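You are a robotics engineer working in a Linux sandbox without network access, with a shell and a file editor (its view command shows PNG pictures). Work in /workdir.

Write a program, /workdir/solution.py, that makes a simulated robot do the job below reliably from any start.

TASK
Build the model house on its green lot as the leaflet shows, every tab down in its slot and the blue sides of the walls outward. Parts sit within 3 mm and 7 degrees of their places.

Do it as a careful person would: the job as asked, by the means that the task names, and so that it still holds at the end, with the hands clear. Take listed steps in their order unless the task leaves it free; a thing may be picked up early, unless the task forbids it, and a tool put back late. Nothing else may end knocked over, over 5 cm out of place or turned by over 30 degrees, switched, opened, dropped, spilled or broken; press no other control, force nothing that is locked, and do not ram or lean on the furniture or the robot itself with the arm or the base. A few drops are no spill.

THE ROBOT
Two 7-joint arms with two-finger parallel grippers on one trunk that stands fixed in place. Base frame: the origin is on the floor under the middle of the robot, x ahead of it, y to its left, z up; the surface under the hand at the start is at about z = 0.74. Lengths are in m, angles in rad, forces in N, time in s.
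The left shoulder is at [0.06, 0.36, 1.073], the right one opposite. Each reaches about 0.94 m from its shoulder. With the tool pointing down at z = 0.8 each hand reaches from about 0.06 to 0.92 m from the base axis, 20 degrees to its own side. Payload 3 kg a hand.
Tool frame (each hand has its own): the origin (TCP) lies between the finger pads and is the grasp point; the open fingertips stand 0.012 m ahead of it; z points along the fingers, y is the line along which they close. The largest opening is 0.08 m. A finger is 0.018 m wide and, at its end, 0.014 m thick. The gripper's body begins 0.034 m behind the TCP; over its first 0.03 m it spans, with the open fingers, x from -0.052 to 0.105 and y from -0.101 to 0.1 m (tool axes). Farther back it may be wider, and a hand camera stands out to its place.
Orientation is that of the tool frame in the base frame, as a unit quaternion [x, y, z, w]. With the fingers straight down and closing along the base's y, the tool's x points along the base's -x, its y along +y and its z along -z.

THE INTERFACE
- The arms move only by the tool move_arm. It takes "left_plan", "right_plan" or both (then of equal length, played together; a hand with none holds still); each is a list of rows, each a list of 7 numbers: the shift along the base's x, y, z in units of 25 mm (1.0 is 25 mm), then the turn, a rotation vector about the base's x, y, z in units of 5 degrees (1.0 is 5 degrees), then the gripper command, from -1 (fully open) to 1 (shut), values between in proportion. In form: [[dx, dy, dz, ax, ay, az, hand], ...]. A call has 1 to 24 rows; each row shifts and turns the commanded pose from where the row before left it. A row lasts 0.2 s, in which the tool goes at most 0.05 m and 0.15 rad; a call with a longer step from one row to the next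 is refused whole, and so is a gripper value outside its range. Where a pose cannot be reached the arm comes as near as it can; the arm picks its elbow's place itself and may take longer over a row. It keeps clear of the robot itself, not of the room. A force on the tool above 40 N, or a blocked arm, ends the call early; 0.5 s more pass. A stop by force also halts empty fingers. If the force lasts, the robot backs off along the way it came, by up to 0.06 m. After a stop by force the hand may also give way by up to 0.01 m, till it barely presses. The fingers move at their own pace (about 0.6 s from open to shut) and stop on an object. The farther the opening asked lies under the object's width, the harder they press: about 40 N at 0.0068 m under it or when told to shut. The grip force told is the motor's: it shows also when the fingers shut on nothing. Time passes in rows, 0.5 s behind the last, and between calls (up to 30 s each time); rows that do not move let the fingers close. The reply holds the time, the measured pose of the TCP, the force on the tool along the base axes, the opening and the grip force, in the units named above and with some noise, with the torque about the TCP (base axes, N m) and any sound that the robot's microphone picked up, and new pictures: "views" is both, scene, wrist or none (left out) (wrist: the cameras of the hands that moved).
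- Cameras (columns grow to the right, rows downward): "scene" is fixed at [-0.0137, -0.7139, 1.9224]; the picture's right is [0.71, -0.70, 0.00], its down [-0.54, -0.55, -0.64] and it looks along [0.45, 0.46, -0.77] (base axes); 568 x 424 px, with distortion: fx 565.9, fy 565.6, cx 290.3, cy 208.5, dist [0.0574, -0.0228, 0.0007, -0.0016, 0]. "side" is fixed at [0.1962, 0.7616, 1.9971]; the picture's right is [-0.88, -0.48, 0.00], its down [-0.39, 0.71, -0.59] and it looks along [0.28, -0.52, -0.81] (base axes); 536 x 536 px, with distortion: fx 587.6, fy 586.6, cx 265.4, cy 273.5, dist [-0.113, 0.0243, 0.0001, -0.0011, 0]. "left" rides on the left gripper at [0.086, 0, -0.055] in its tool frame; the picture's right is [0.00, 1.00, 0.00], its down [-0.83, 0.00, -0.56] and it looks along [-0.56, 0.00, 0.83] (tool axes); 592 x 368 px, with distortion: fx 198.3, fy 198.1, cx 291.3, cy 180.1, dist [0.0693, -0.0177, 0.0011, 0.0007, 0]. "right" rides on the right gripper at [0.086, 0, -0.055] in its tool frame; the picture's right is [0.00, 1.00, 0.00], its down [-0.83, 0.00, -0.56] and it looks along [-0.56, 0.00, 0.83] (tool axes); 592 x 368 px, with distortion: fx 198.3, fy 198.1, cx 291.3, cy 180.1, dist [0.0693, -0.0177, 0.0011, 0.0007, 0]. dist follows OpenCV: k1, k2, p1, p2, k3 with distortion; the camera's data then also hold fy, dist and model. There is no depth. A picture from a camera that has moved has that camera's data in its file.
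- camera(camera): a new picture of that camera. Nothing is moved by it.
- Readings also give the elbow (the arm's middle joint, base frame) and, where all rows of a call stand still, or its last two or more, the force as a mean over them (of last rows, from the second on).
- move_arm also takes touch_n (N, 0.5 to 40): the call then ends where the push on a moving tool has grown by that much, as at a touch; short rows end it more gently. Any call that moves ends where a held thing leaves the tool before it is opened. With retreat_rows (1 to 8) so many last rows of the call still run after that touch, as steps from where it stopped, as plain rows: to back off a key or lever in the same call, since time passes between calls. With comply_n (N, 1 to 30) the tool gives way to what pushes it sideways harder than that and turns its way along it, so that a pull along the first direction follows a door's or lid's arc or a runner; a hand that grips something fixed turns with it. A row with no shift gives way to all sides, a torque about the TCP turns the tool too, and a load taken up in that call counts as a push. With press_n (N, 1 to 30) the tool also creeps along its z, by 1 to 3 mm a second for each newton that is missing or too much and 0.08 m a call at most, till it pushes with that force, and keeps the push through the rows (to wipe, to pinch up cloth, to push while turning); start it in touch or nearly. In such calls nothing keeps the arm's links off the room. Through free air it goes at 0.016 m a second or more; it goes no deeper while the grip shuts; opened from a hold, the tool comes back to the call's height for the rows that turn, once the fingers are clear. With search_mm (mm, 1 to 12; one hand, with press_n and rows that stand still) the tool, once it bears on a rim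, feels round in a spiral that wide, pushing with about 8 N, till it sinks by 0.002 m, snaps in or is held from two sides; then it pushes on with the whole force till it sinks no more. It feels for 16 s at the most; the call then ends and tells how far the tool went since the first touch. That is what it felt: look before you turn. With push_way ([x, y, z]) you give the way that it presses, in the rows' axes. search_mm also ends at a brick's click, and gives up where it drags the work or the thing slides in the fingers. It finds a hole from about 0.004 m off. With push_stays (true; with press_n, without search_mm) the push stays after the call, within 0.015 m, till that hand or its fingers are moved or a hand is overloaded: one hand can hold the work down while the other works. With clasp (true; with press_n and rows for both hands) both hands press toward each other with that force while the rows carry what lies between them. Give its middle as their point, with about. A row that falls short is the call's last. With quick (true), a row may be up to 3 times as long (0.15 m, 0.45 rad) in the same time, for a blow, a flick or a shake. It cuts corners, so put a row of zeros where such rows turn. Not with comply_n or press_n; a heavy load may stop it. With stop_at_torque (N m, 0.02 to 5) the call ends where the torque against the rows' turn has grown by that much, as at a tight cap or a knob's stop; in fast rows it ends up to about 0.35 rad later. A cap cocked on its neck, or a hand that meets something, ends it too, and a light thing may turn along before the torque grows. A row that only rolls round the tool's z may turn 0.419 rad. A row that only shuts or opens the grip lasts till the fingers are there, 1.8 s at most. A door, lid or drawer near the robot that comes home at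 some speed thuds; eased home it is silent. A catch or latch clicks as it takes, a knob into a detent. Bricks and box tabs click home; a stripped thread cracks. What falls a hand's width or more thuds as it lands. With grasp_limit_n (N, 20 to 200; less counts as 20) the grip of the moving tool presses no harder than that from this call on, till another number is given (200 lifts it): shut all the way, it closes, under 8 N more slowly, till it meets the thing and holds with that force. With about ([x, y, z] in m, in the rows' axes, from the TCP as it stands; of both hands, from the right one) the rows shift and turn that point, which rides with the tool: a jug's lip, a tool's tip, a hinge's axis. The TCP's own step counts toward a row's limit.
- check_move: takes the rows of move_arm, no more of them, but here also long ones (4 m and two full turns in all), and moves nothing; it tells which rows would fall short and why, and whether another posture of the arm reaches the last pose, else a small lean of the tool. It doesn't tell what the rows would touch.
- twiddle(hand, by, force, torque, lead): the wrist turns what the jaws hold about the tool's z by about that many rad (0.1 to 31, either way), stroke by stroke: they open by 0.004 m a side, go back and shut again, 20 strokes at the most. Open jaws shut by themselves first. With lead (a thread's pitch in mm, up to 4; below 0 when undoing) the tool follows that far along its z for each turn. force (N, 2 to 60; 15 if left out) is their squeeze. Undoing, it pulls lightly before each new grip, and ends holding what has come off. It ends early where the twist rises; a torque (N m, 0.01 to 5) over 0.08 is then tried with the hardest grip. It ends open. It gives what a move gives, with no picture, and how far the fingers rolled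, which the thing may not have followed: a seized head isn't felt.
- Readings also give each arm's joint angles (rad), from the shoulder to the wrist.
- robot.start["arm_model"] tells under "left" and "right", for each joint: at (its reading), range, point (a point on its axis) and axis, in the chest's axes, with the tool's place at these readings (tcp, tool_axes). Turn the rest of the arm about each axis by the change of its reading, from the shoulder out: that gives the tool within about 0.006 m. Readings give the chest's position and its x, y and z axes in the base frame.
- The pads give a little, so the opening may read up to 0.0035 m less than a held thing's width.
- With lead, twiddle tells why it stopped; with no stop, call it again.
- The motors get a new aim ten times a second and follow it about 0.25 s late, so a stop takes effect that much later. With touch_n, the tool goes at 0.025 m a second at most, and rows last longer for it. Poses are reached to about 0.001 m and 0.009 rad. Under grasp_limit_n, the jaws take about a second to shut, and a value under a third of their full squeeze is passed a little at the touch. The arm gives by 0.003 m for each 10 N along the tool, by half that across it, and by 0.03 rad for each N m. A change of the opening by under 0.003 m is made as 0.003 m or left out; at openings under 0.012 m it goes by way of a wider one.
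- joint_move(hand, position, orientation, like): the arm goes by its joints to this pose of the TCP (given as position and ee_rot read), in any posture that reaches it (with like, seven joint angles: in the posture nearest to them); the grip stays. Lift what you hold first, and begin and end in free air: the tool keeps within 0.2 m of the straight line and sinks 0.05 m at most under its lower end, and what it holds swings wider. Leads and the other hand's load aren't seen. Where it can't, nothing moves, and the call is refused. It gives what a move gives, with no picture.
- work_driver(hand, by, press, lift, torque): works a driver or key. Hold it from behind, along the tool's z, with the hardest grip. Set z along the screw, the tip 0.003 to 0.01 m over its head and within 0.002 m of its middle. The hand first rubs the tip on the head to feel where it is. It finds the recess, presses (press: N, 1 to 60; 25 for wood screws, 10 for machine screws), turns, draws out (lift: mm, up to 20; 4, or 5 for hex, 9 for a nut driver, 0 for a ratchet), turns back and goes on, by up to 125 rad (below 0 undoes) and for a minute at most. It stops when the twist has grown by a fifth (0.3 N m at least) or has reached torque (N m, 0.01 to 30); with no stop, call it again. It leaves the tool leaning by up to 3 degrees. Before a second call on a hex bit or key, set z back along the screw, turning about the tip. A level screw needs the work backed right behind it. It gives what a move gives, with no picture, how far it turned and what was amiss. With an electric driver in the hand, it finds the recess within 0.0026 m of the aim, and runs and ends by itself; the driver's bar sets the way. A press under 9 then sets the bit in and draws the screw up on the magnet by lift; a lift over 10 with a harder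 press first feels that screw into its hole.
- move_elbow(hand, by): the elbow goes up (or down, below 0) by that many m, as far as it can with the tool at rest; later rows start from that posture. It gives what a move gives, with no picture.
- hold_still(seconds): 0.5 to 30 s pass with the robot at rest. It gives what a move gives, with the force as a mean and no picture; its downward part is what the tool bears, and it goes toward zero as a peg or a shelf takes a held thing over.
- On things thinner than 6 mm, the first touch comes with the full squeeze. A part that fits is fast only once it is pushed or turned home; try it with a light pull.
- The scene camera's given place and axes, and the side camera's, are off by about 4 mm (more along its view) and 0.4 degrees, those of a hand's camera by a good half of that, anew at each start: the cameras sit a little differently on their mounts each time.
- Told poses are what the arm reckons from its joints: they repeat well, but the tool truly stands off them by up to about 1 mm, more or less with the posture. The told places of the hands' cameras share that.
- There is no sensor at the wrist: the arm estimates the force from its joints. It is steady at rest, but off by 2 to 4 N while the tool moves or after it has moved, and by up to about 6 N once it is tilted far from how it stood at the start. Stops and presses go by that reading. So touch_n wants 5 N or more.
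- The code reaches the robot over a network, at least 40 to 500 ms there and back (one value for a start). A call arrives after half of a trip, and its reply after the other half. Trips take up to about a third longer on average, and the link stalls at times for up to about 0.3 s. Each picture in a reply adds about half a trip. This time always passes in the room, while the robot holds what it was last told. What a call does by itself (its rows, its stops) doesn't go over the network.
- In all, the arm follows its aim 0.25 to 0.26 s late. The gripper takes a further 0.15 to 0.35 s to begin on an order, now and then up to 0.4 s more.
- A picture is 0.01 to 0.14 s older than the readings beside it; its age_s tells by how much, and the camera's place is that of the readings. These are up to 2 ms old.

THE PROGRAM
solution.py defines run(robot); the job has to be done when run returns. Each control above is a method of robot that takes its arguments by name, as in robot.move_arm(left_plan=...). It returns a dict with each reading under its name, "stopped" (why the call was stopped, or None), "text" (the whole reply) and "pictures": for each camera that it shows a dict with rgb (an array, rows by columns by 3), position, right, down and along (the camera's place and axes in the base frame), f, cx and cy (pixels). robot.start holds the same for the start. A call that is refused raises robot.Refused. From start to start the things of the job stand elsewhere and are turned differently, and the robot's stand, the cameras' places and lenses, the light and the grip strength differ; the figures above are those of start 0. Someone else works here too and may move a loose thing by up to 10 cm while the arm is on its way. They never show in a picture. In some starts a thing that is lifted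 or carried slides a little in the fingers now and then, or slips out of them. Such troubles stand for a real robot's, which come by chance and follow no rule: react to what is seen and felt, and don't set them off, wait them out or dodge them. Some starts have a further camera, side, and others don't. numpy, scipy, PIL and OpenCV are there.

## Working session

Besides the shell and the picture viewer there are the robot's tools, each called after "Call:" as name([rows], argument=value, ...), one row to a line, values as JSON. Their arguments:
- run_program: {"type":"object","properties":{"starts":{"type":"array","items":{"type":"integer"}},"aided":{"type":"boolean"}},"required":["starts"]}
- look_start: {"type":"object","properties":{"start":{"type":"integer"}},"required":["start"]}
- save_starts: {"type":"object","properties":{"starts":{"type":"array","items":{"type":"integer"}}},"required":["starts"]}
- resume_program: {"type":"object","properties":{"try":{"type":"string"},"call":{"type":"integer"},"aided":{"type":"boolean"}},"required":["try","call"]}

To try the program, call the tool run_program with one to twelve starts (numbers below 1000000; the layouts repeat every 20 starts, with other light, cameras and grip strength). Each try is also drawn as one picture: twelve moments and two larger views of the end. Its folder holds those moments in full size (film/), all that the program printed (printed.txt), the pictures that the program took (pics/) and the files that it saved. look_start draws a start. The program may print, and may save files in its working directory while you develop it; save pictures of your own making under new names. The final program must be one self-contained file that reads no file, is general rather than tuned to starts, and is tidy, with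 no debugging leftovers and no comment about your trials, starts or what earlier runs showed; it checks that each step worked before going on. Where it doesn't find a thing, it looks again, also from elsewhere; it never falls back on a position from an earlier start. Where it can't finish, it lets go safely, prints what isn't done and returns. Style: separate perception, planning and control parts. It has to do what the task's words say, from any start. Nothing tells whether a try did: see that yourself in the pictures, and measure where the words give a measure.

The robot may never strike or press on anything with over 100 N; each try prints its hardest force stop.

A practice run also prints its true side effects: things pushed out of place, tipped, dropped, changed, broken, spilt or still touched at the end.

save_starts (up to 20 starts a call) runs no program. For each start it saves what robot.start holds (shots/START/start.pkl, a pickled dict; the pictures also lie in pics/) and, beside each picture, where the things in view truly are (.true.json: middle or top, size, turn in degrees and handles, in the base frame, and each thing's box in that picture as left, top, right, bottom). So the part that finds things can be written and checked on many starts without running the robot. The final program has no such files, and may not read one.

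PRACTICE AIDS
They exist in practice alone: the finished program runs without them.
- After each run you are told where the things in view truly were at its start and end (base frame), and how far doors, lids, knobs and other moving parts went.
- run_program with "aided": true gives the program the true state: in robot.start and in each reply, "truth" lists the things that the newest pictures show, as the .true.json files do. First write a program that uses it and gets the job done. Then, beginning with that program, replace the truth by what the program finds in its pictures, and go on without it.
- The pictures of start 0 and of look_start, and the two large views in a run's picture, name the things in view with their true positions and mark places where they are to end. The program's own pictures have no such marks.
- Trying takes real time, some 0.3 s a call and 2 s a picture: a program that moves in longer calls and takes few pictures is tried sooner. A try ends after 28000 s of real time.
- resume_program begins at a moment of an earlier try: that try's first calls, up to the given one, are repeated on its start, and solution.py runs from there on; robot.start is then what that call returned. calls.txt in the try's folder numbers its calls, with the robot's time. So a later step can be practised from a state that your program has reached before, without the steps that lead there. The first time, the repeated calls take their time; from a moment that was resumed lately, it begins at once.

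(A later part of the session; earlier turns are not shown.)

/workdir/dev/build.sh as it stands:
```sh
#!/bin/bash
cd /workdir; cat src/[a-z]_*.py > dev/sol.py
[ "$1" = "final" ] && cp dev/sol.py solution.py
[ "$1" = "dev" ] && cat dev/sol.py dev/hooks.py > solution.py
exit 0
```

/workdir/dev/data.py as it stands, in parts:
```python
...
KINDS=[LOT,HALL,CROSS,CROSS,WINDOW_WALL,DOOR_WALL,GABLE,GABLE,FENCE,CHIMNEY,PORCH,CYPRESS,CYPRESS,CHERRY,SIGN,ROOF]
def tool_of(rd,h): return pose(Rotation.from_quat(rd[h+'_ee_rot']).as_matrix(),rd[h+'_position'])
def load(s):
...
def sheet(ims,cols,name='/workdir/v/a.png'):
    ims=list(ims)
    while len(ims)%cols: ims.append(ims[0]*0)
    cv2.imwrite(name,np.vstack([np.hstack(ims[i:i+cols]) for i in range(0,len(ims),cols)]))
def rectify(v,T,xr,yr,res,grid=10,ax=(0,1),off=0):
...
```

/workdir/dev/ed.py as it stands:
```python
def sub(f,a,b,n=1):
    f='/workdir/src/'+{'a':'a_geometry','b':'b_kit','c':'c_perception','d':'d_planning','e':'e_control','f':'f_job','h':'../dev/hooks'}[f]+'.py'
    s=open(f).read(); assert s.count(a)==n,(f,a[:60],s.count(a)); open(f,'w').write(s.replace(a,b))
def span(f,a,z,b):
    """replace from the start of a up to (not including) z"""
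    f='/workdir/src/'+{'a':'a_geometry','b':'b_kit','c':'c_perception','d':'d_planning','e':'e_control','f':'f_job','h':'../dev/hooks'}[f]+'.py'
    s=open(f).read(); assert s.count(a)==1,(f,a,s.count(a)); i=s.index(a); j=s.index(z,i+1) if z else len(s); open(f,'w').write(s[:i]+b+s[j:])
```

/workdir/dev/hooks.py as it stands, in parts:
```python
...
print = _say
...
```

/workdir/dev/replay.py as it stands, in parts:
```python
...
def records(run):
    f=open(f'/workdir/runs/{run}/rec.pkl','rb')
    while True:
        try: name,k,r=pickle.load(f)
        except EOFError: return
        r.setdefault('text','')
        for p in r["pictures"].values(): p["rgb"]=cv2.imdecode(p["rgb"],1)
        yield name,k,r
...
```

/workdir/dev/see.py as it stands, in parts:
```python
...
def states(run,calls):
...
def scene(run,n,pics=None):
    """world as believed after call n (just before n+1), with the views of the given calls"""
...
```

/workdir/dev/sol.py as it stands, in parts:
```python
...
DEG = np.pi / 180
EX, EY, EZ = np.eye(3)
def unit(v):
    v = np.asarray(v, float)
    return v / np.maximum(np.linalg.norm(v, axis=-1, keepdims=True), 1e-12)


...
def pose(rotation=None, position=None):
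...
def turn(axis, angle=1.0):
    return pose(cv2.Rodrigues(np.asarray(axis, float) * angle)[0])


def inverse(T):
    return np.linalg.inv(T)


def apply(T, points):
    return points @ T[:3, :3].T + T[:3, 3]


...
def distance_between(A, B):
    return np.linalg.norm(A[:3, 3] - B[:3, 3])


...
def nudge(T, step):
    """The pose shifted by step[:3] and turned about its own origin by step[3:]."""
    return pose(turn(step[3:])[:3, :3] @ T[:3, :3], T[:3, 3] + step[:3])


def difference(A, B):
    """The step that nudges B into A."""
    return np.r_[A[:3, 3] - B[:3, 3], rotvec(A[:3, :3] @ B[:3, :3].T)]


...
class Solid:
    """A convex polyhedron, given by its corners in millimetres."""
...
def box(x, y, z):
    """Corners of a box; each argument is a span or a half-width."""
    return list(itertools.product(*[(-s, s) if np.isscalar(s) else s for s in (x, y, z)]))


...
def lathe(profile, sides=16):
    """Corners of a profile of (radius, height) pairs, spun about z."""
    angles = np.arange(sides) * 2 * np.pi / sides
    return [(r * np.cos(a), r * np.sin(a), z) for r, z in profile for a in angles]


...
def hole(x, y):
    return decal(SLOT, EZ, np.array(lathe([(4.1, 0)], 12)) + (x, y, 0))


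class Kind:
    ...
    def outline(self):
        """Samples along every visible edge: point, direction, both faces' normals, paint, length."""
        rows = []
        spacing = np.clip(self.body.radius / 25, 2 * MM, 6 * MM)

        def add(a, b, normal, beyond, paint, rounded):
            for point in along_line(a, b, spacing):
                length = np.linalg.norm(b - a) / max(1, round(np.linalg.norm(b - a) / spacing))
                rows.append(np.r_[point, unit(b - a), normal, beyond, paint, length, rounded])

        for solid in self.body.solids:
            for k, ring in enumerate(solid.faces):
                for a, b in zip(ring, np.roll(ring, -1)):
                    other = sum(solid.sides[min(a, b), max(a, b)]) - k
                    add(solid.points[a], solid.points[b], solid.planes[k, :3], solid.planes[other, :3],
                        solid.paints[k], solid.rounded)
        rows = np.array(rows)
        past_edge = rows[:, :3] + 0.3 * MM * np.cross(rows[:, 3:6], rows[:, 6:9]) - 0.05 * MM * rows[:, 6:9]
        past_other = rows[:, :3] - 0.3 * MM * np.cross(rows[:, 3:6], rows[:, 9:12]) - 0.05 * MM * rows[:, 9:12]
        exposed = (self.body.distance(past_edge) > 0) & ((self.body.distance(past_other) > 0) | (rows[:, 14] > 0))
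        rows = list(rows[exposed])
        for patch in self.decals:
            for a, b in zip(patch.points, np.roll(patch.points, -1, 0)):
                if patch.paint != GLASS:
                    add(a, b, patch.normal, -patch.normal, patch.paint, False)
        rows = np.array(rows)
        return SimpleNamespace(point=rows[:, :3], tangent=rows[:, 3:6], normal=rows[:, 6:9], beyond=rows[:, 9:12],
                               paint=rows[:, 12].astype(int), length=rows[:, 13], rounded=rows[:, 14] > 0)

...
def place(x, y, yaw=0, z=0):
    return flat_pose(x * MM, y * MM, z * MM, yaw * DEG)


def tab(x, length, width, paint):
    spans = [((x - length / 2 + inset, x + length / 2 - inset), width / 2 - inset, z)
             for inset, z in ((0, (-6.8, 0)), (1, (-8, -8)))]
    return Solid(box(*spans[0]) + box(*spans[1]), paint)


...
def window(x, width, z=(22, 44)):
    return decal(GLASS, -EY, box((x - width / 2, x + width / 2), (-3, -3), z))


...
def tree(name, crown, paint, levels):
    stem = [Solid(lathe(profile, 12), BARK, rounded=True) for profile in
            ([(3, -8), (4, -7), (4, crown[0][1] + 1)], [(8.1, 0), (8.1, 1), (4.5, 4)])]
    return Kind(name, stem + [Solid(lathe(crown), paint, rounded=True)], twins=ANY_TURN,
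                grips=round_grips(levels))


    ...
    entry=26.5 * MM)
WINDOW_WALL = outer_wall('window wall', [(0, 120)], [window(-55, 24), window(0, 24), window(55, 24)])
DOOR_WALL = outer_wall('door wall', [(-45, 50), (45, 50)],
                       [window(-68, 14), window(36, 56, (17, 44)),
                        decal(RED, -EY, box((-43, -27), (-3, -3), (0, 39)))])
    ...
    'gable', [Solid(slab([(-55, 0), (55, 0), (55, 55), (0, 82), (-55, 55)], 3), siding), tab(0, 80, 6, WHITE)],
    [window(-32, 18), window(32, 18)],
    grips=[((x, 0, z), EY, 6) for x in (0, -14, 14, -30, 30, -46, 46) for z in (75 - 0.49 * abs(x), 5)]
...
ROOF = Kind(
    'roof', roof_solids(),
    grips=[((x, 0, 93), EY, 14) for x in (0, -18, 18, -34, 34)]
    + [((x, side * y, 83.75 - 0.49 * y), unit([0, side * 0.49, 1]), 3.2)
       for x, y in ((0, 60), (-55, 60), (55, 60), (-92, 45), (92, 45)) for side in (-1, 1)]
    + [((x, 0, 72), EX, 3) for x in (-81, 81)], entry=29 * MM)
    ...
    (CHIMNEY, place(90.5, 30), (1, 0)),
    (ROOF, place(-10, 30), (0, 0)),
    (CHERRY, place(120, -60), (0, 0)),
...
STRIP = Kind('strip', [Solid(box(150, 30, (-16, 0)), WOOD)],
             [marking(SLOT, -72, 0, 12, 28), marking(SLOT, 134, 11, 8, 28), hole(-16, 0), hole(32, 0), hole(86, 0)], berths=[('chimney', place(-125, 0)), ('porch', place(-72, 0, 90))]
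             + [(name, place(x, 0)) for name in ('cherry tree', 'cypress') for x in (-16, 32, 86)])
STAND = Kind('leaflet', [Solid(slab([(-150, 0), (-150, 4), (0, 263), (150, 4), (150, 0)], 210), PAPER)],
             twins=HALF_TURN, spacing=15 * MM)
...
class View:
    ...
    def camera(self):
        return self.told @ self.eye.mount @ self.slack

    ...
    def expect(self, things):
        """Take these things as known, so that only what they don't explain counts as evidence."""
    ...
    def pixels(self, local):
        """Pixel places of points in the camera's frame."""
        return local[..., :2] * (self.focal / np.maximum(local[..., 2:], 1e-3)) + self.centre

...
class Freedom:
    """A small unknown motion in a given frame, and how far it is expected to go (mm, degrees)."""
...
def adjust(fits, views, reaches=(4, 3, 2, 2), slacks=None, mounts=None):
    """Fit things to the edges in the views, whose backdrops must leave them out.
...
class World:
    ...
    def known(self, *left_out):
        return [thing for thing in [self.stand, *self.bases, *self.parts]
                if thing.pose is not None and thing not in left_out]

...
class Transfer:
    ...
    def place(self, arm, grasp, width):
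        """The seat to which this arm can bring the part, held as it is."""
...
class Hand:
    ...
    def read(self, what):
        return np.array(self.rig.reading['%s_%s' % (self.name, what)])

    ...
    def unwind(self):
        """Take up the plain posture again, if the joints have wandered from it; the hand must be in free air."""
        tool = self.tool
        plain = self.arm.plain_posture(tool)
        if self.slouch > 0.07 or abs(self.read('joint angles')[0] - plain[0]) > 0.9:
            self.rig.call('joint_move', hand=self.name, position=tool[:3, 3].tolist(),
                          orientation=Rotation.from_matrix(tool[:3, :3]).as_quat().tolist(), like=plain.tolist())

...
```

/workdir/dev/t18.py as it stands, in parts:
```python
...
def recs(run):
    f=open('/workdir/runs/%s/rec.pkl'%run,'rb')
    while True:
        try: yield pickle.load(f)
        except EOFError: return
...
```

View /workdir/v/a.png

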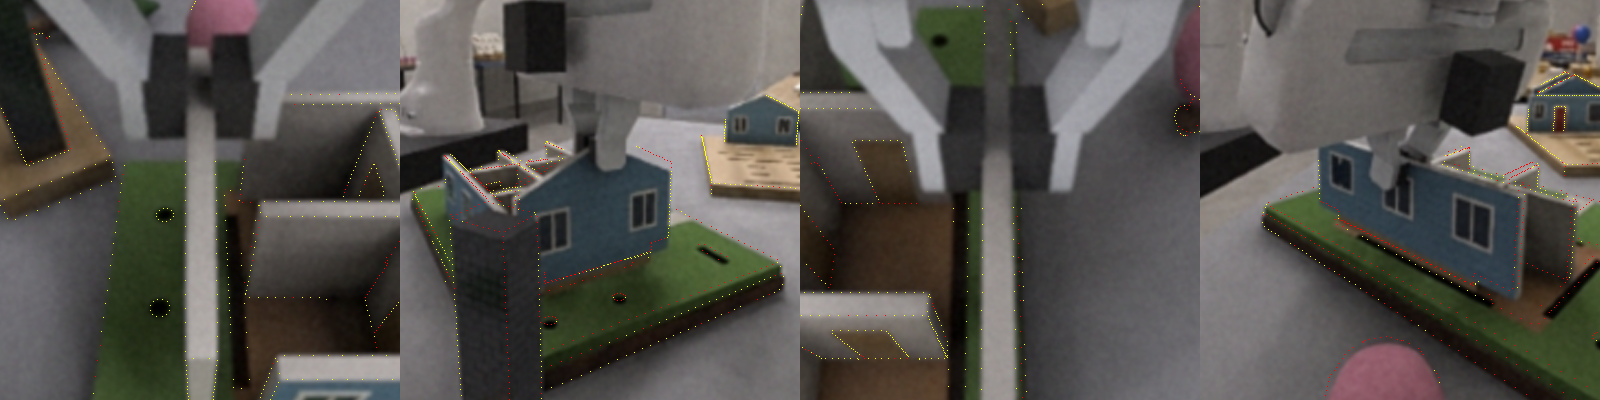

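```bash
cd /workdir/dev && grep -n "def overlay" -A22 data.py | head -50; cat > t19.py <<'EOF'
from see import *
ims=[]
for n in (263,133):
    w,V=scene('011_start3',n); v=V[1]; p=w.held
    c=v.pixels(apply(inverse(v.camera),p.middle))
    M=np.array([[5,0,400-5*c[0]],[0,5,230-5*c[1]]],float)
    im=cv2.warpAffine(v.rgb,M,(800,480),flags=cv2.INTER_CUBIC); ims.append((255*(im/255.)**.6).astype(np.uint8))
sheet(ims,2)
EOF
python t19.py
```

```text
19:def overlay(v,things,scale=1,box=None):
20-    v.expect([]); c=v.backdrop.copy().draw([t for t in things if t.pose is not None],v.camera)
21-    im=cv2.resize(v.rgb[:,:,::-1],None,fx=scale,fy=scale,interpolation=cv2.INTER_CUBIC)
22-    for t in things:
23-        if t.pose is None: continue
24-        e=match_edges(v,t,c,2)
25-        if e is None: continue
26-        px=v.pixels(apply(inverse(v.camera),e.point))
27-        for p,m,s in zip(px,e.miss,e.sure):
28-            q=((p+.5)*scale-.5).round().astype(int)
29-            if 0<=q[0]<im.shape[1] and 0<=q[1]<im.shape[0]: im[q[1],q[0]]=(0,255,255) if abs(m)<1 and s>.5 else (0,0,255)
30-    if box is not None:
31-        c=(v.pixels(apply(inverse(v.camera),box[0]))*scale); im=cv2.getRectSubPix(im,box[1],tuple(np.round(c)+(np.array(box[1])%2==0)*.5))
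32-    return im[::-1,::-1].copy()
33-def sheet(ims,cols,name='/workdir/v/a.png'):
34-    ims=list(ims)
35-    while len(ims)%cols: ims.append(ims[0]*0)
36-    cv2.imwrite(name,np.vstack([np.hstack(ims[i:i+cols]) for i in range(0,len(ims),cols)]))
37-def rectify(v,T,xr,yr,res,grid=10,ax=(0,1),off=0):
38-    a=np.arange(xr[0],xr[1],res); b=np.arange(yr[1],yr[0],-res); A,B=np.meshgrid(a,b); X=np.full(A.shape+(3,),off*MM); X[...,ax[0]]=A*MM; X[...,ax[1]]=B*MM
39-    p=v.pixels(apply(inverse(v.camera)@T,X)).astype(np.float32); im=cv2.remap(v.rgb,p,None,cv2.INTER_CUBIC)[:,:,::-1].copy()
40-    if grid:
41-        ov=im.copy()
```

View /workdir/v/a.png

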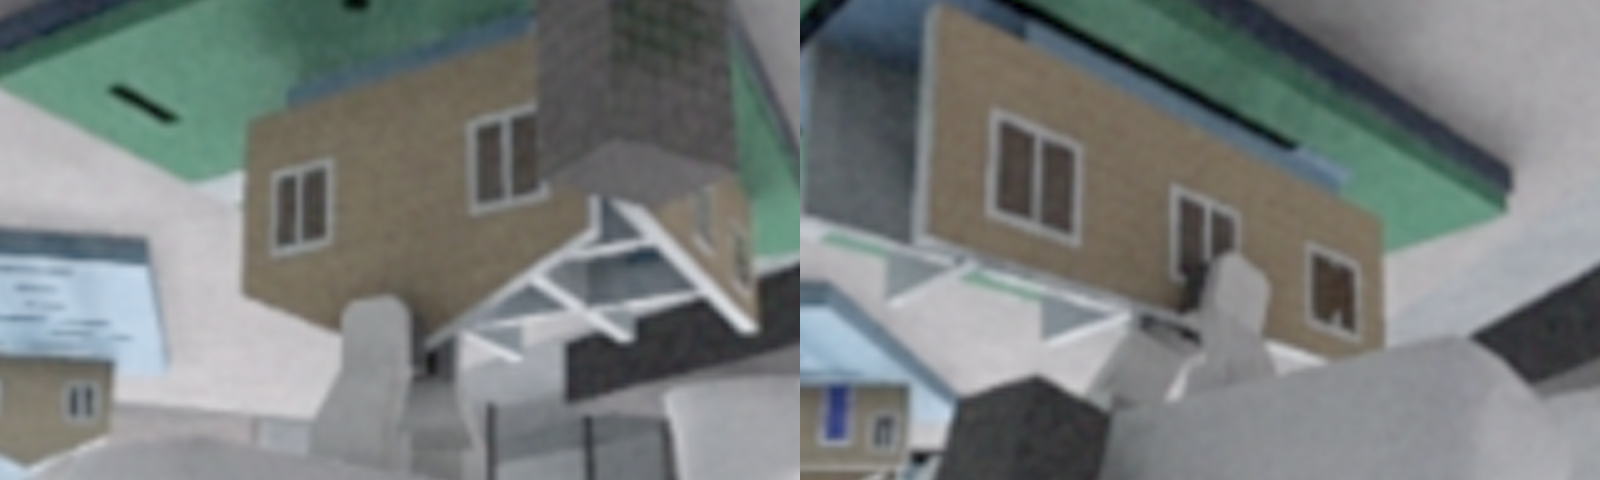

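```bash
cd /workdir/dev && (python -c "
from see import *
states('011_start0',0); states('011_start15',0)" > /dev/null 2>&1 &) ; (python -c "
from see import *
states('011_start6',0)" > /dev/null 2>&1 &); cat > t20.py <<'EOF'
import pickle, sys, numpy as np
from sol import *
np.set_printoptions(precision=2,suppress=True,linewidth=170)
def recs(run):
    f=open('/workdir/runs/%s/rec.pkl'%run,'rb')
    while True:
        try: yield pickle.load(f)
        except EOFError: return
def tool(r,h): return pose(Rotation.from_quat(r[h+'_ee_rot']).as_matrix(), r[h+'_position'])
pairs=[]
for run in ['011_start0','011_start3','011_start6','011_start15']:
    C={}; E={}; out=[]
    for n,(name,k,r) in enumerate(recs(run)):
        if name=='camera': continue
        for h in ('left','right'):
            if name=='start' or name in('joint_move',) and k['hand']==h: C[h]=tool(r,h); E[h]=None; continue
            rows=k.get(h+'_plan')
            if rows is None: continue
            if r.get('stopped') or 'press_n' in k: C[h]=tool(r,h); E[h]=None; continue
            c0=C[h]
            for row in rows: C[h]=nudge(C[h],np.array(row[:6])*np.repeat([.025,5*DEG],3))
            e=difference(tool(r,h),C[h])*np.repeat([1e3,1/DEG],3); d=distance_between(c0,C[h])*1e3
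            if np.abs(e[:3]).max()>4: C[h]=tool(r,h); E[h]=None; continue
            if E[h] is not None and d>0.01: pairs.append((d,'touch_n' in k,*E[h],*e))
            E[h]=e
            if run=='011_start0' and h=='left' and 33<n<80: out.append('%d %.0f %s'%(n,d,e))
    print('\n'.join(out[:22]))
P=np.array(pairs)
for lo,hi in((0,4),(4,16),(16,60),(60,1000)):
    Q=P[(P[:,0]>lo)&(P[:,0]<hi)]; a,b=Q[:,2:8],Q[:,8:]
    print(lo,hi,len(Q),'mean',b.mean(0),'sd',b.std(0),'sd diff',(b-a).std(0))
EOF
python t20.py
```

```text
35 67 [-0.18  0.57  0.41  0.07 -0.25  0.07]
37 39 [ 0.17  0.45  0.15 -0.14 -0.16 -0.13]
38 6 [-0.8   0.13  0.19 -0.35 -0.07 -0.34]
39 0 [-0.8   0.13  0.29 -0.35 -0.07  0.02]
40 14 [-0.7   0.23 -0.41 -0.35 -0.07  0.13]
41 275 [-0.4  -0.46 -0.11 -0.2  -0.05 -0.21]
45 9 [-0.41 -0.51  0.38  0.07 -0.24 -0.37]
46 2 [-0.73 -0.76 -0.23 -0.03 -0.12  0.03]
47 1 [-0.35 -0.21  0.36 -0.15  0.11 -0.13]
48 2 [-0.17 -0.17 -0.05  0.11  0.04 -0.18]
49 0 [-0.18 -0.13 -0.07  0.    0.15 -0.23]
50 11 [-0.42 -0.21  1.32  0.05 -0.06 -0.28]
53 0 [-0.42 -0.31  1.32  0.05 -0.06 -0.28]
54 45 [-0.03 -0.1  -0.18 -0.07 -0.07 -0.28]
58 9 [-1.03  0.1  -0.95  0.05 -0.06 -0.28]
59 293 [-0.24 -0.19 -0.57 -0.06  0.02  0.06]
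61 37 [-0.38 -0.06 -0.64 -0.08  0.03 -0.23]
63 65 [-0.89 -0.3  -0.96  0.07 -0.05 -0.09]
65 39 [-0.97 -0.19 -0.59 -0.06  0.13  0.05]
66 6 [-0.67 -0.1  -0.92  0.21  0.04  0.19]
67 0 [-0.67 -0.1  -0.92  0.21  0.04  0.19]
68 14 [-0.77  0.1  -0.52  0.21  0.04  0.19]



0 4 263 mean [ 0.05  0.17  0.26  0.02 -0.03  0.  ] sd [0.84 0.99 1.14 0.21 0.23 0.19] sd diff [0.42 0.41 0.43 0.18 0.2  0.17]
4 16 252 mean [-0.15 -0.05  0.18 -0.    0.01  0.  ] sd [0.89 0.82 1.32 0.22 0.21 0.19] sd diff [0.36 0.38 0.83 0.14 0.16 0.14]
16 60 399 mean [-0.15 -0.03  0.07 -0.   -0.02 -0.  ] sd [0.82 0.81 1.17 0.21 0.21 0.19] sd diff [0.44 0.51 0.8  0.21 0.21 0.18]
60 1000 533 mean [-0.13  0.14  0.05 -0.01 -0.01  0.01] sd [0.82 0.79 1.11 0.2  0.19 0.21] sd diff [0.48 0.52 0.48 0.27 0.25 0.22]
```

```bash
cd /workdir/dev && grep -A1 post_observer ../runs/011_start3/log.txt | grep -v -e post_obs -e '^--' | awk '{printf $1" "}'; cat > t19.py <<'EOF'
from see import *
ims=[]
run=sys.argv[1]; sc=float(sys.argv[2])
for n in map(int,sys.argv[3:]):
    w,V=scene(run,n); v=V[1]; p=w.held
    c=v.pixels(apply(inverse(v.camera),apply(p.pose,np.array([0,0,.015]))))
    M=np.array([[-sc,0,200+sc*c[0]],[0,-sc,170+sc*c[1]]],float)
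    im=cv2.warpAffine(v.rgb[:,:,::-1],M,(400,300),flags=cv2.INTER_CUBIC); ims.append((255*(im/255.)**.6).astype(np.uint8))
sheet(ims,4)
EOF
python t19.py 011_start3 3.5 $(grep -A1 post_observer ../runs/011_start3/log.txt | grep -v -e post_obs -e '^--' | awk '{printf $1" "}' | cut -d' ' -f1,2,6,8,9,10,13,14)
```

```text
45 73 103 133 194 231 263 292 317 348 371 416 492 538 554 573 592 614 634 653 675 725 745 764 800 
```

View /workdir/v/a.png

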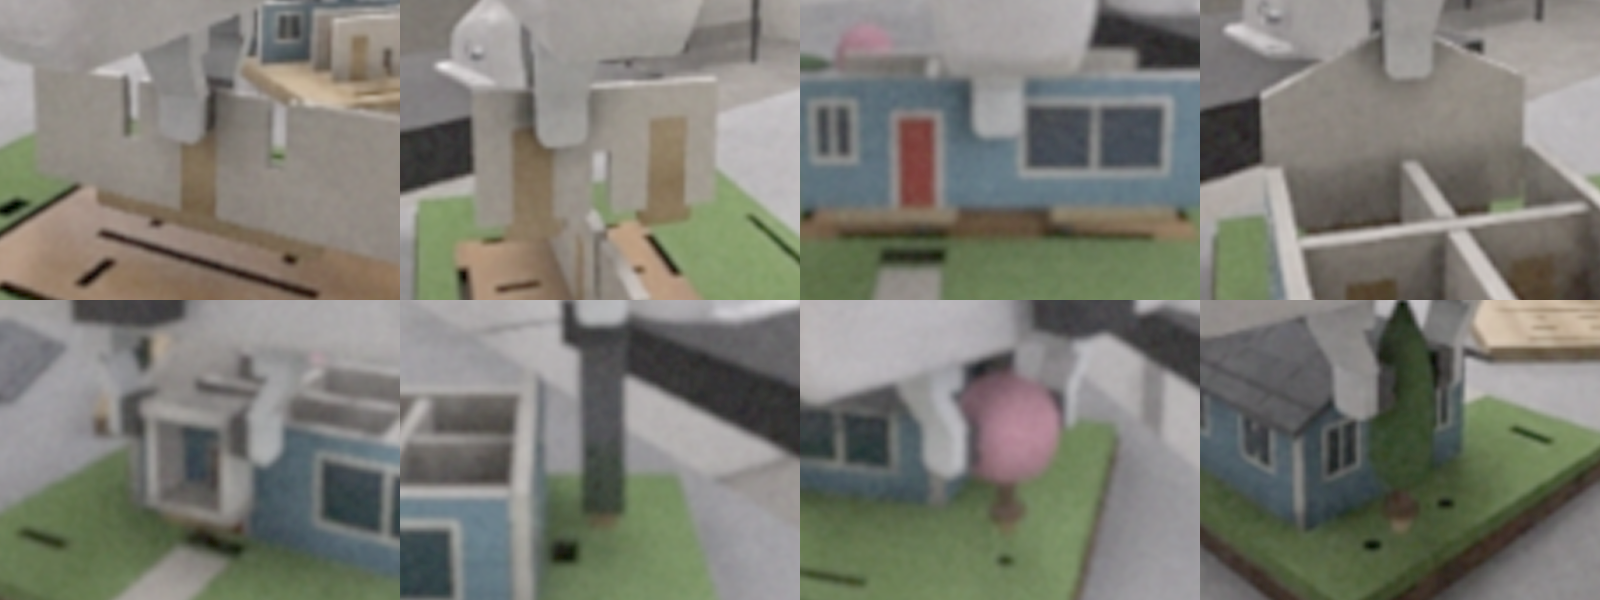

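```bash
cd /workdir/dev && sed -n 37,52p data.py; cat > t21.py <<'EOF'
from see import *
run='011_start3'
cams=[i for i,(n,k,r) in enumerate(records(run)) if n=='camera' and 28<i<480]
S=states(run,0); R={i:r for i,(n,k,r) in enumerate(records(run)) if i in cams and n=='camera' and r['pictures'][k['camera']].pop('rgb') is not None}
ims=[]
for idx in (3,4,5):
    best=[]
    for i in cams:
        if i+1 not in S: continue
        P=S[i+1]['poses'][4+idx]; p=list(R[i]['pictures'].values())[0]
        if P is None or S[i+1]['placed']<=idx: continue
        e=apply(inverse(P),np.array(p['position']))-[0,0,.03]
        if -unit(e)@(inverse(P)[:3,:3]@p['along'])>.8: best.append((-e[1]/np.linalg.norm(e)**2,i))
    for _,i in sorted(best)[::-1][:2]:
        w,V=scene(run,i,[i]); t=w.parts[idx]; v=V[0]; v.expect(w.known(t))
        adjust({t:Freedom(t.pose,(2,1,1),.3)},[v])
        im=rectify(v,t.pose,(-90,90),(-10,62),.2,10,(0,2),-3); ims.append((255*(im/255.)**.6).astype(np.uint8)); print(idx,i,_)
sheet(ims,2)
EOF
python t21.py
```

```text
def rectify(v,T,xr,yr,res,grid=10,ax=(0,1),off=0):
    a=np.arange(xr[0],xr[1],res); b=np.arange(yr[1],yr[0],-res); A,B=np.meshgrid(a,b); X=np.full(A.shape+(3,),off*MM); X[...,ax[0]]=A*MM; X[...,ax[1]]=B*MM
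    p=v.pixels(apply(inverse(v.camera)@T,X)).astype(np.float32); im=cv2.remap(v.rgb,p,None,cv2.INTER_CUBIC)[:,:,::-1].copy()
    if grid:
        ov=im.copy()
        for g in range(int(np.ceil(xr[0]/grid))*grid,int(xr[1]),grid):
            x=int(round((g-xr[0])/res)); cv2.line(ov,(x,0),(x,im.shape[0]),(0,255,255),1)
            if g%(2*grid)==0: cv2.putText(im,str(g),(x+1,12),0,0.4,(0,0,255),1)
        for g in range(int(np.ceil(yr[0]/grid))*grid,int(yr[1]),grid):
            y=int(round((yr[1]-g)/res)); cv2.line(ov,(0,y),(im.shape[1],y),(0,255,255),1)
            if g%(2*grid)==0: cv2.putText(im,str(g),(1,y-1),0,0.4,(0,0,255),1)
        im=cv2.addWeighted(im,0.75,ov,0.25,0)
    return im
def calibrate(eyes,V,things):
    lot=things[0]; W=V[:14]
    for v in W: v.expect([t for t in things[1:] if t.truth['tilt']<5])
3 466 2.5159504768079914
3 461 2.392438445214234
4 448 3.7075540863635257
4 384 3.238048919685557
5 337 3.0325626551858487
5 389 2.7321687168433426
```

View /workdir/v/a.png

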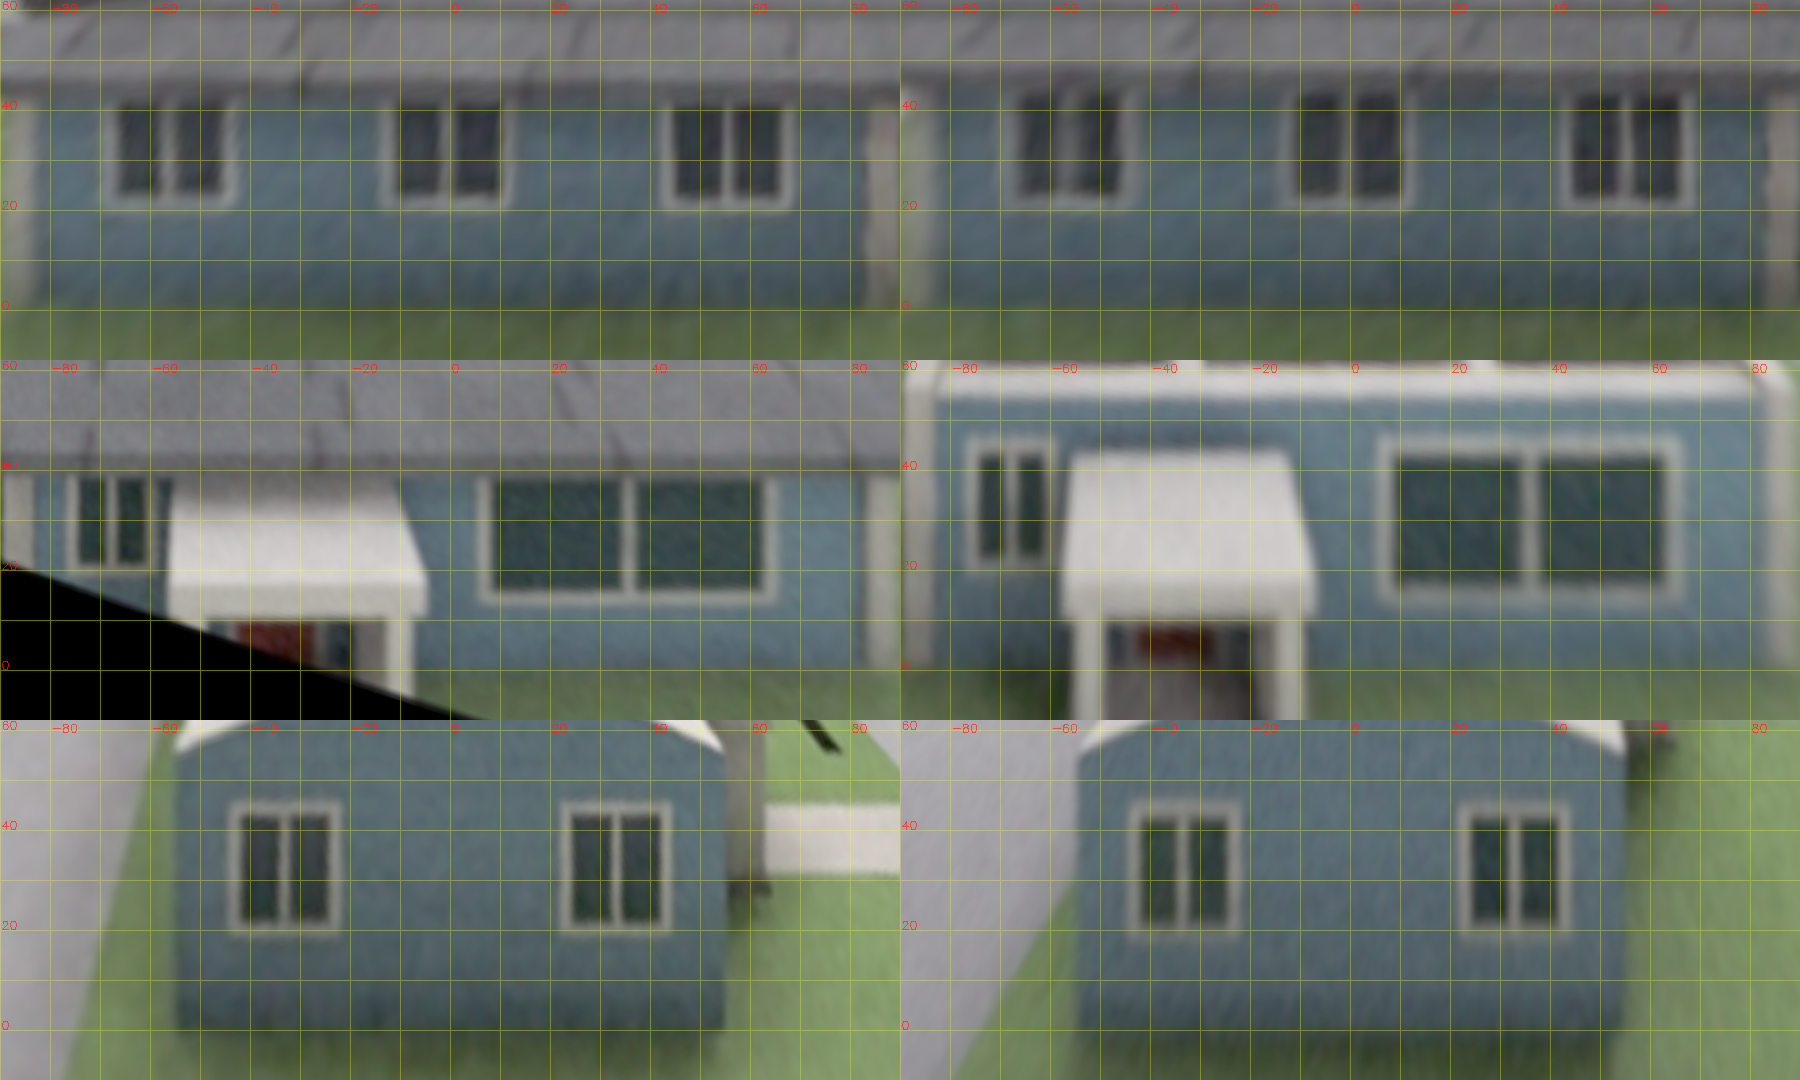

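```bash
cd /workdir/dev && cp sol.py sol_old.py && python - <<'EOF'
from ed import *
sub('b',"""def tab(x, length, width, paint):""","""def tab(x, length, width):""")
sub('b',"return Solid(box(*spans[0]) + box(*spans[1]), paint)","return Solid(box(*spans[0]) + box(*spans[1]), WOOD)")
import re
f='/workdir/src/b_kit.py'; s=open(f).read()
s=re.sub(r'tab\(([^()]*), (WHITE|BRICK|BARK)\)',r'tab(\1)',s); open(f,'w').write(s)
sub('b',"""                if patch.paint != GLASS:
                    add(a, b, patch.normal, -patch.normal, patch.paint, False)""","""                add(a, b, patch.normal, -patch.normal, patch.paint, False)""")
sub('b',"[window(-55, 24), window(0, 24), window(55, 24)]","[window(x, 22) for x in (-55.5, 0, 55.5)]")
sub('b',"[window(-68, 14), window(36, 56, (17, 44)),","[window(-68.5, 14), window(35.5, 56, (16, 44)),")
sub('b',"[window(-32, 18), window(32, 18)]","[window(-33, 18), window(33, 18)]")
sub('b',"""    stem = [Solid(lathe(profile, 12), BARK, rounded=True) for profile in
            ([(3, -8), (4, -7), (4, crown[0][1] + 1)], [(8.1, 0), (8.1, 1), (4.5, 4)])]
""","""    stem = [Solid(lathe(profile, 12), paint, rounded=True) for profile, paint in (
        ([(3, -8), (4, -6), (4, 0)], WOOD), ([(8.1, 0), (8.1, 1), (4.5, 4)], BARK), ([(4, 4), (4, crown[0][1] + 1)], BARK))]
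""")
sub('b',"(ROOF, place(-10, 30), (0, 0))","(ROOF, place(-10, 30, z=1.5), (0, 0))")
sub('b',"""hole(86, 0)], berths=[('chimney', place(-125, 0)), ('porch', place(-72, 0, 90))]
""","""hole(86, 0)],
             berths=[('chimney', place(-125, 0)), ('porch', place(-72, 0, 90))]
""")
EOF
./build.sh; ls /tmp/*.states; cat > t22.py <<'EOF'
from see import *
ims=[]
for run in ('011_start3','011_start0','011_start15'):
    S=states(run,0); best=[]
    for i,(n,k,r) in enumerate(records(run)):
        if n!='camera' or i+1 not in S or i<28: continue
        p=r['pictures'][k['camera']]
        for idx in (11,12):
            P=S[i+1]['poses'][4+idx]
            if P is None or abs(P[2,2])>.2 or P[2,3]>.77: continue
            e=apply(inverse(P),np.array(p['position']))-[0,0,.04]
            if -unit(e)@(inverse(P)[:3,:3]@p['along'])>.8 and np.linalg.norm(e)>.15: best.append((np.linalg.norm(e[:2])/np.linalg.norm(e)**2,i,idx))
    for _,i,idx in sorted(best)[::-1][:2]:
        w,V=scene(run,i,[i]); t=w.parts[idx]; v=V[0]; v.expect(w.known(t))
        adjust({t:Freedom(t.pose,2,2)},[v]); e=apply(inverse(t.pose),v.camera[:3,3])
        T=t.pose@turn(EZ,np.arctan2(e[1],e[0])+np.pi/2)
        im=rectify(v,T,(-22,22),(-14,96),.17,10,(0,2),0); ims.append((255*(im/255.)**.6).astype(np.uint8)); print(idx,i,_,unit(e-[0,0,.04]))
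sheet(ims,6)
EOF
python t22.py
```

```text
/tmp/011_start3.states
/tmp/011_start6.states
12 220 5.362475499552427 [0.65 0.76 0.09]
11 513 4.921385239514247 [ 0.39  0.92 -0.11]
setback: the window wall is not seen to be seated
setback: the cypress cannot be made out in the fingers
setback: the cypress cannot be made out in the fingers
setback: the cypress cannot be made out in the fingers
setback: the cypress cannot be made out in the fingers
setback: the cypress cannot be made out in the fingers
setback: the cypress cannot be made out in the fingers
setback: the cypress cannot be made out in the fingers
setback: the cypress cannot be made out in the fingers
setback: the cypress cannot be made out in the fingers
setback: the cypress cannot be made out in the fingers
502, in g
    m = after(r, pre, *a, **k)
  File "/workdir/runs/011_start0/solution.py", line 2544, in _noroute
    _pickle.dump((arm.name, start, goal, o, no, load and (load.kind.name, load.pose), [(t.kind.name, t.pose) for t in scene.things], scene.berths, scene.floor), open(_S.log.name + '.route%d' % _S.noroute, 'wb'))
                                                                                                                                                                 ~~~~^^^^^^^^^^^^^^^^^^^^^^^^^^^^^^^^^^^^^^^^^^^^^
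PermissionError: [Errno 13] Permission denied: '/dev/null.route1'

calls 695 sim 1570 cpu 114
11 360 4.777049944820828 [ 0.9 -0.2  0.3]
11 362 4.7066058253375145 [ 0.6  0.7 -0.3]
setback: the window wall is not seen to be seated
setback: there is no room to take the cypress
setback: there is no room to take the cypress
setback: there is no room to take the cypress
setback: there is no room to take the cypress
setback: there is no room to take the cypress
setback: there is no room to take the cypress
setback: there is no room to take the cypress
setback: there is no room to take the cypress
setback: there is no room to take the cypress
setback: there is no room to take the cypress
setback: there is no room to take the cypress
setback: there is no room to take the cypress
stopped: there is no room to take the cypress
not done: cypress, cypress, sign, fence
calls 654 sim 1454 cpu 250
12 241 6.31181663165045 [-1.  -0.2  0.1]
12 582 5.070404831738946 [-0.9  0.3  0.1]
```

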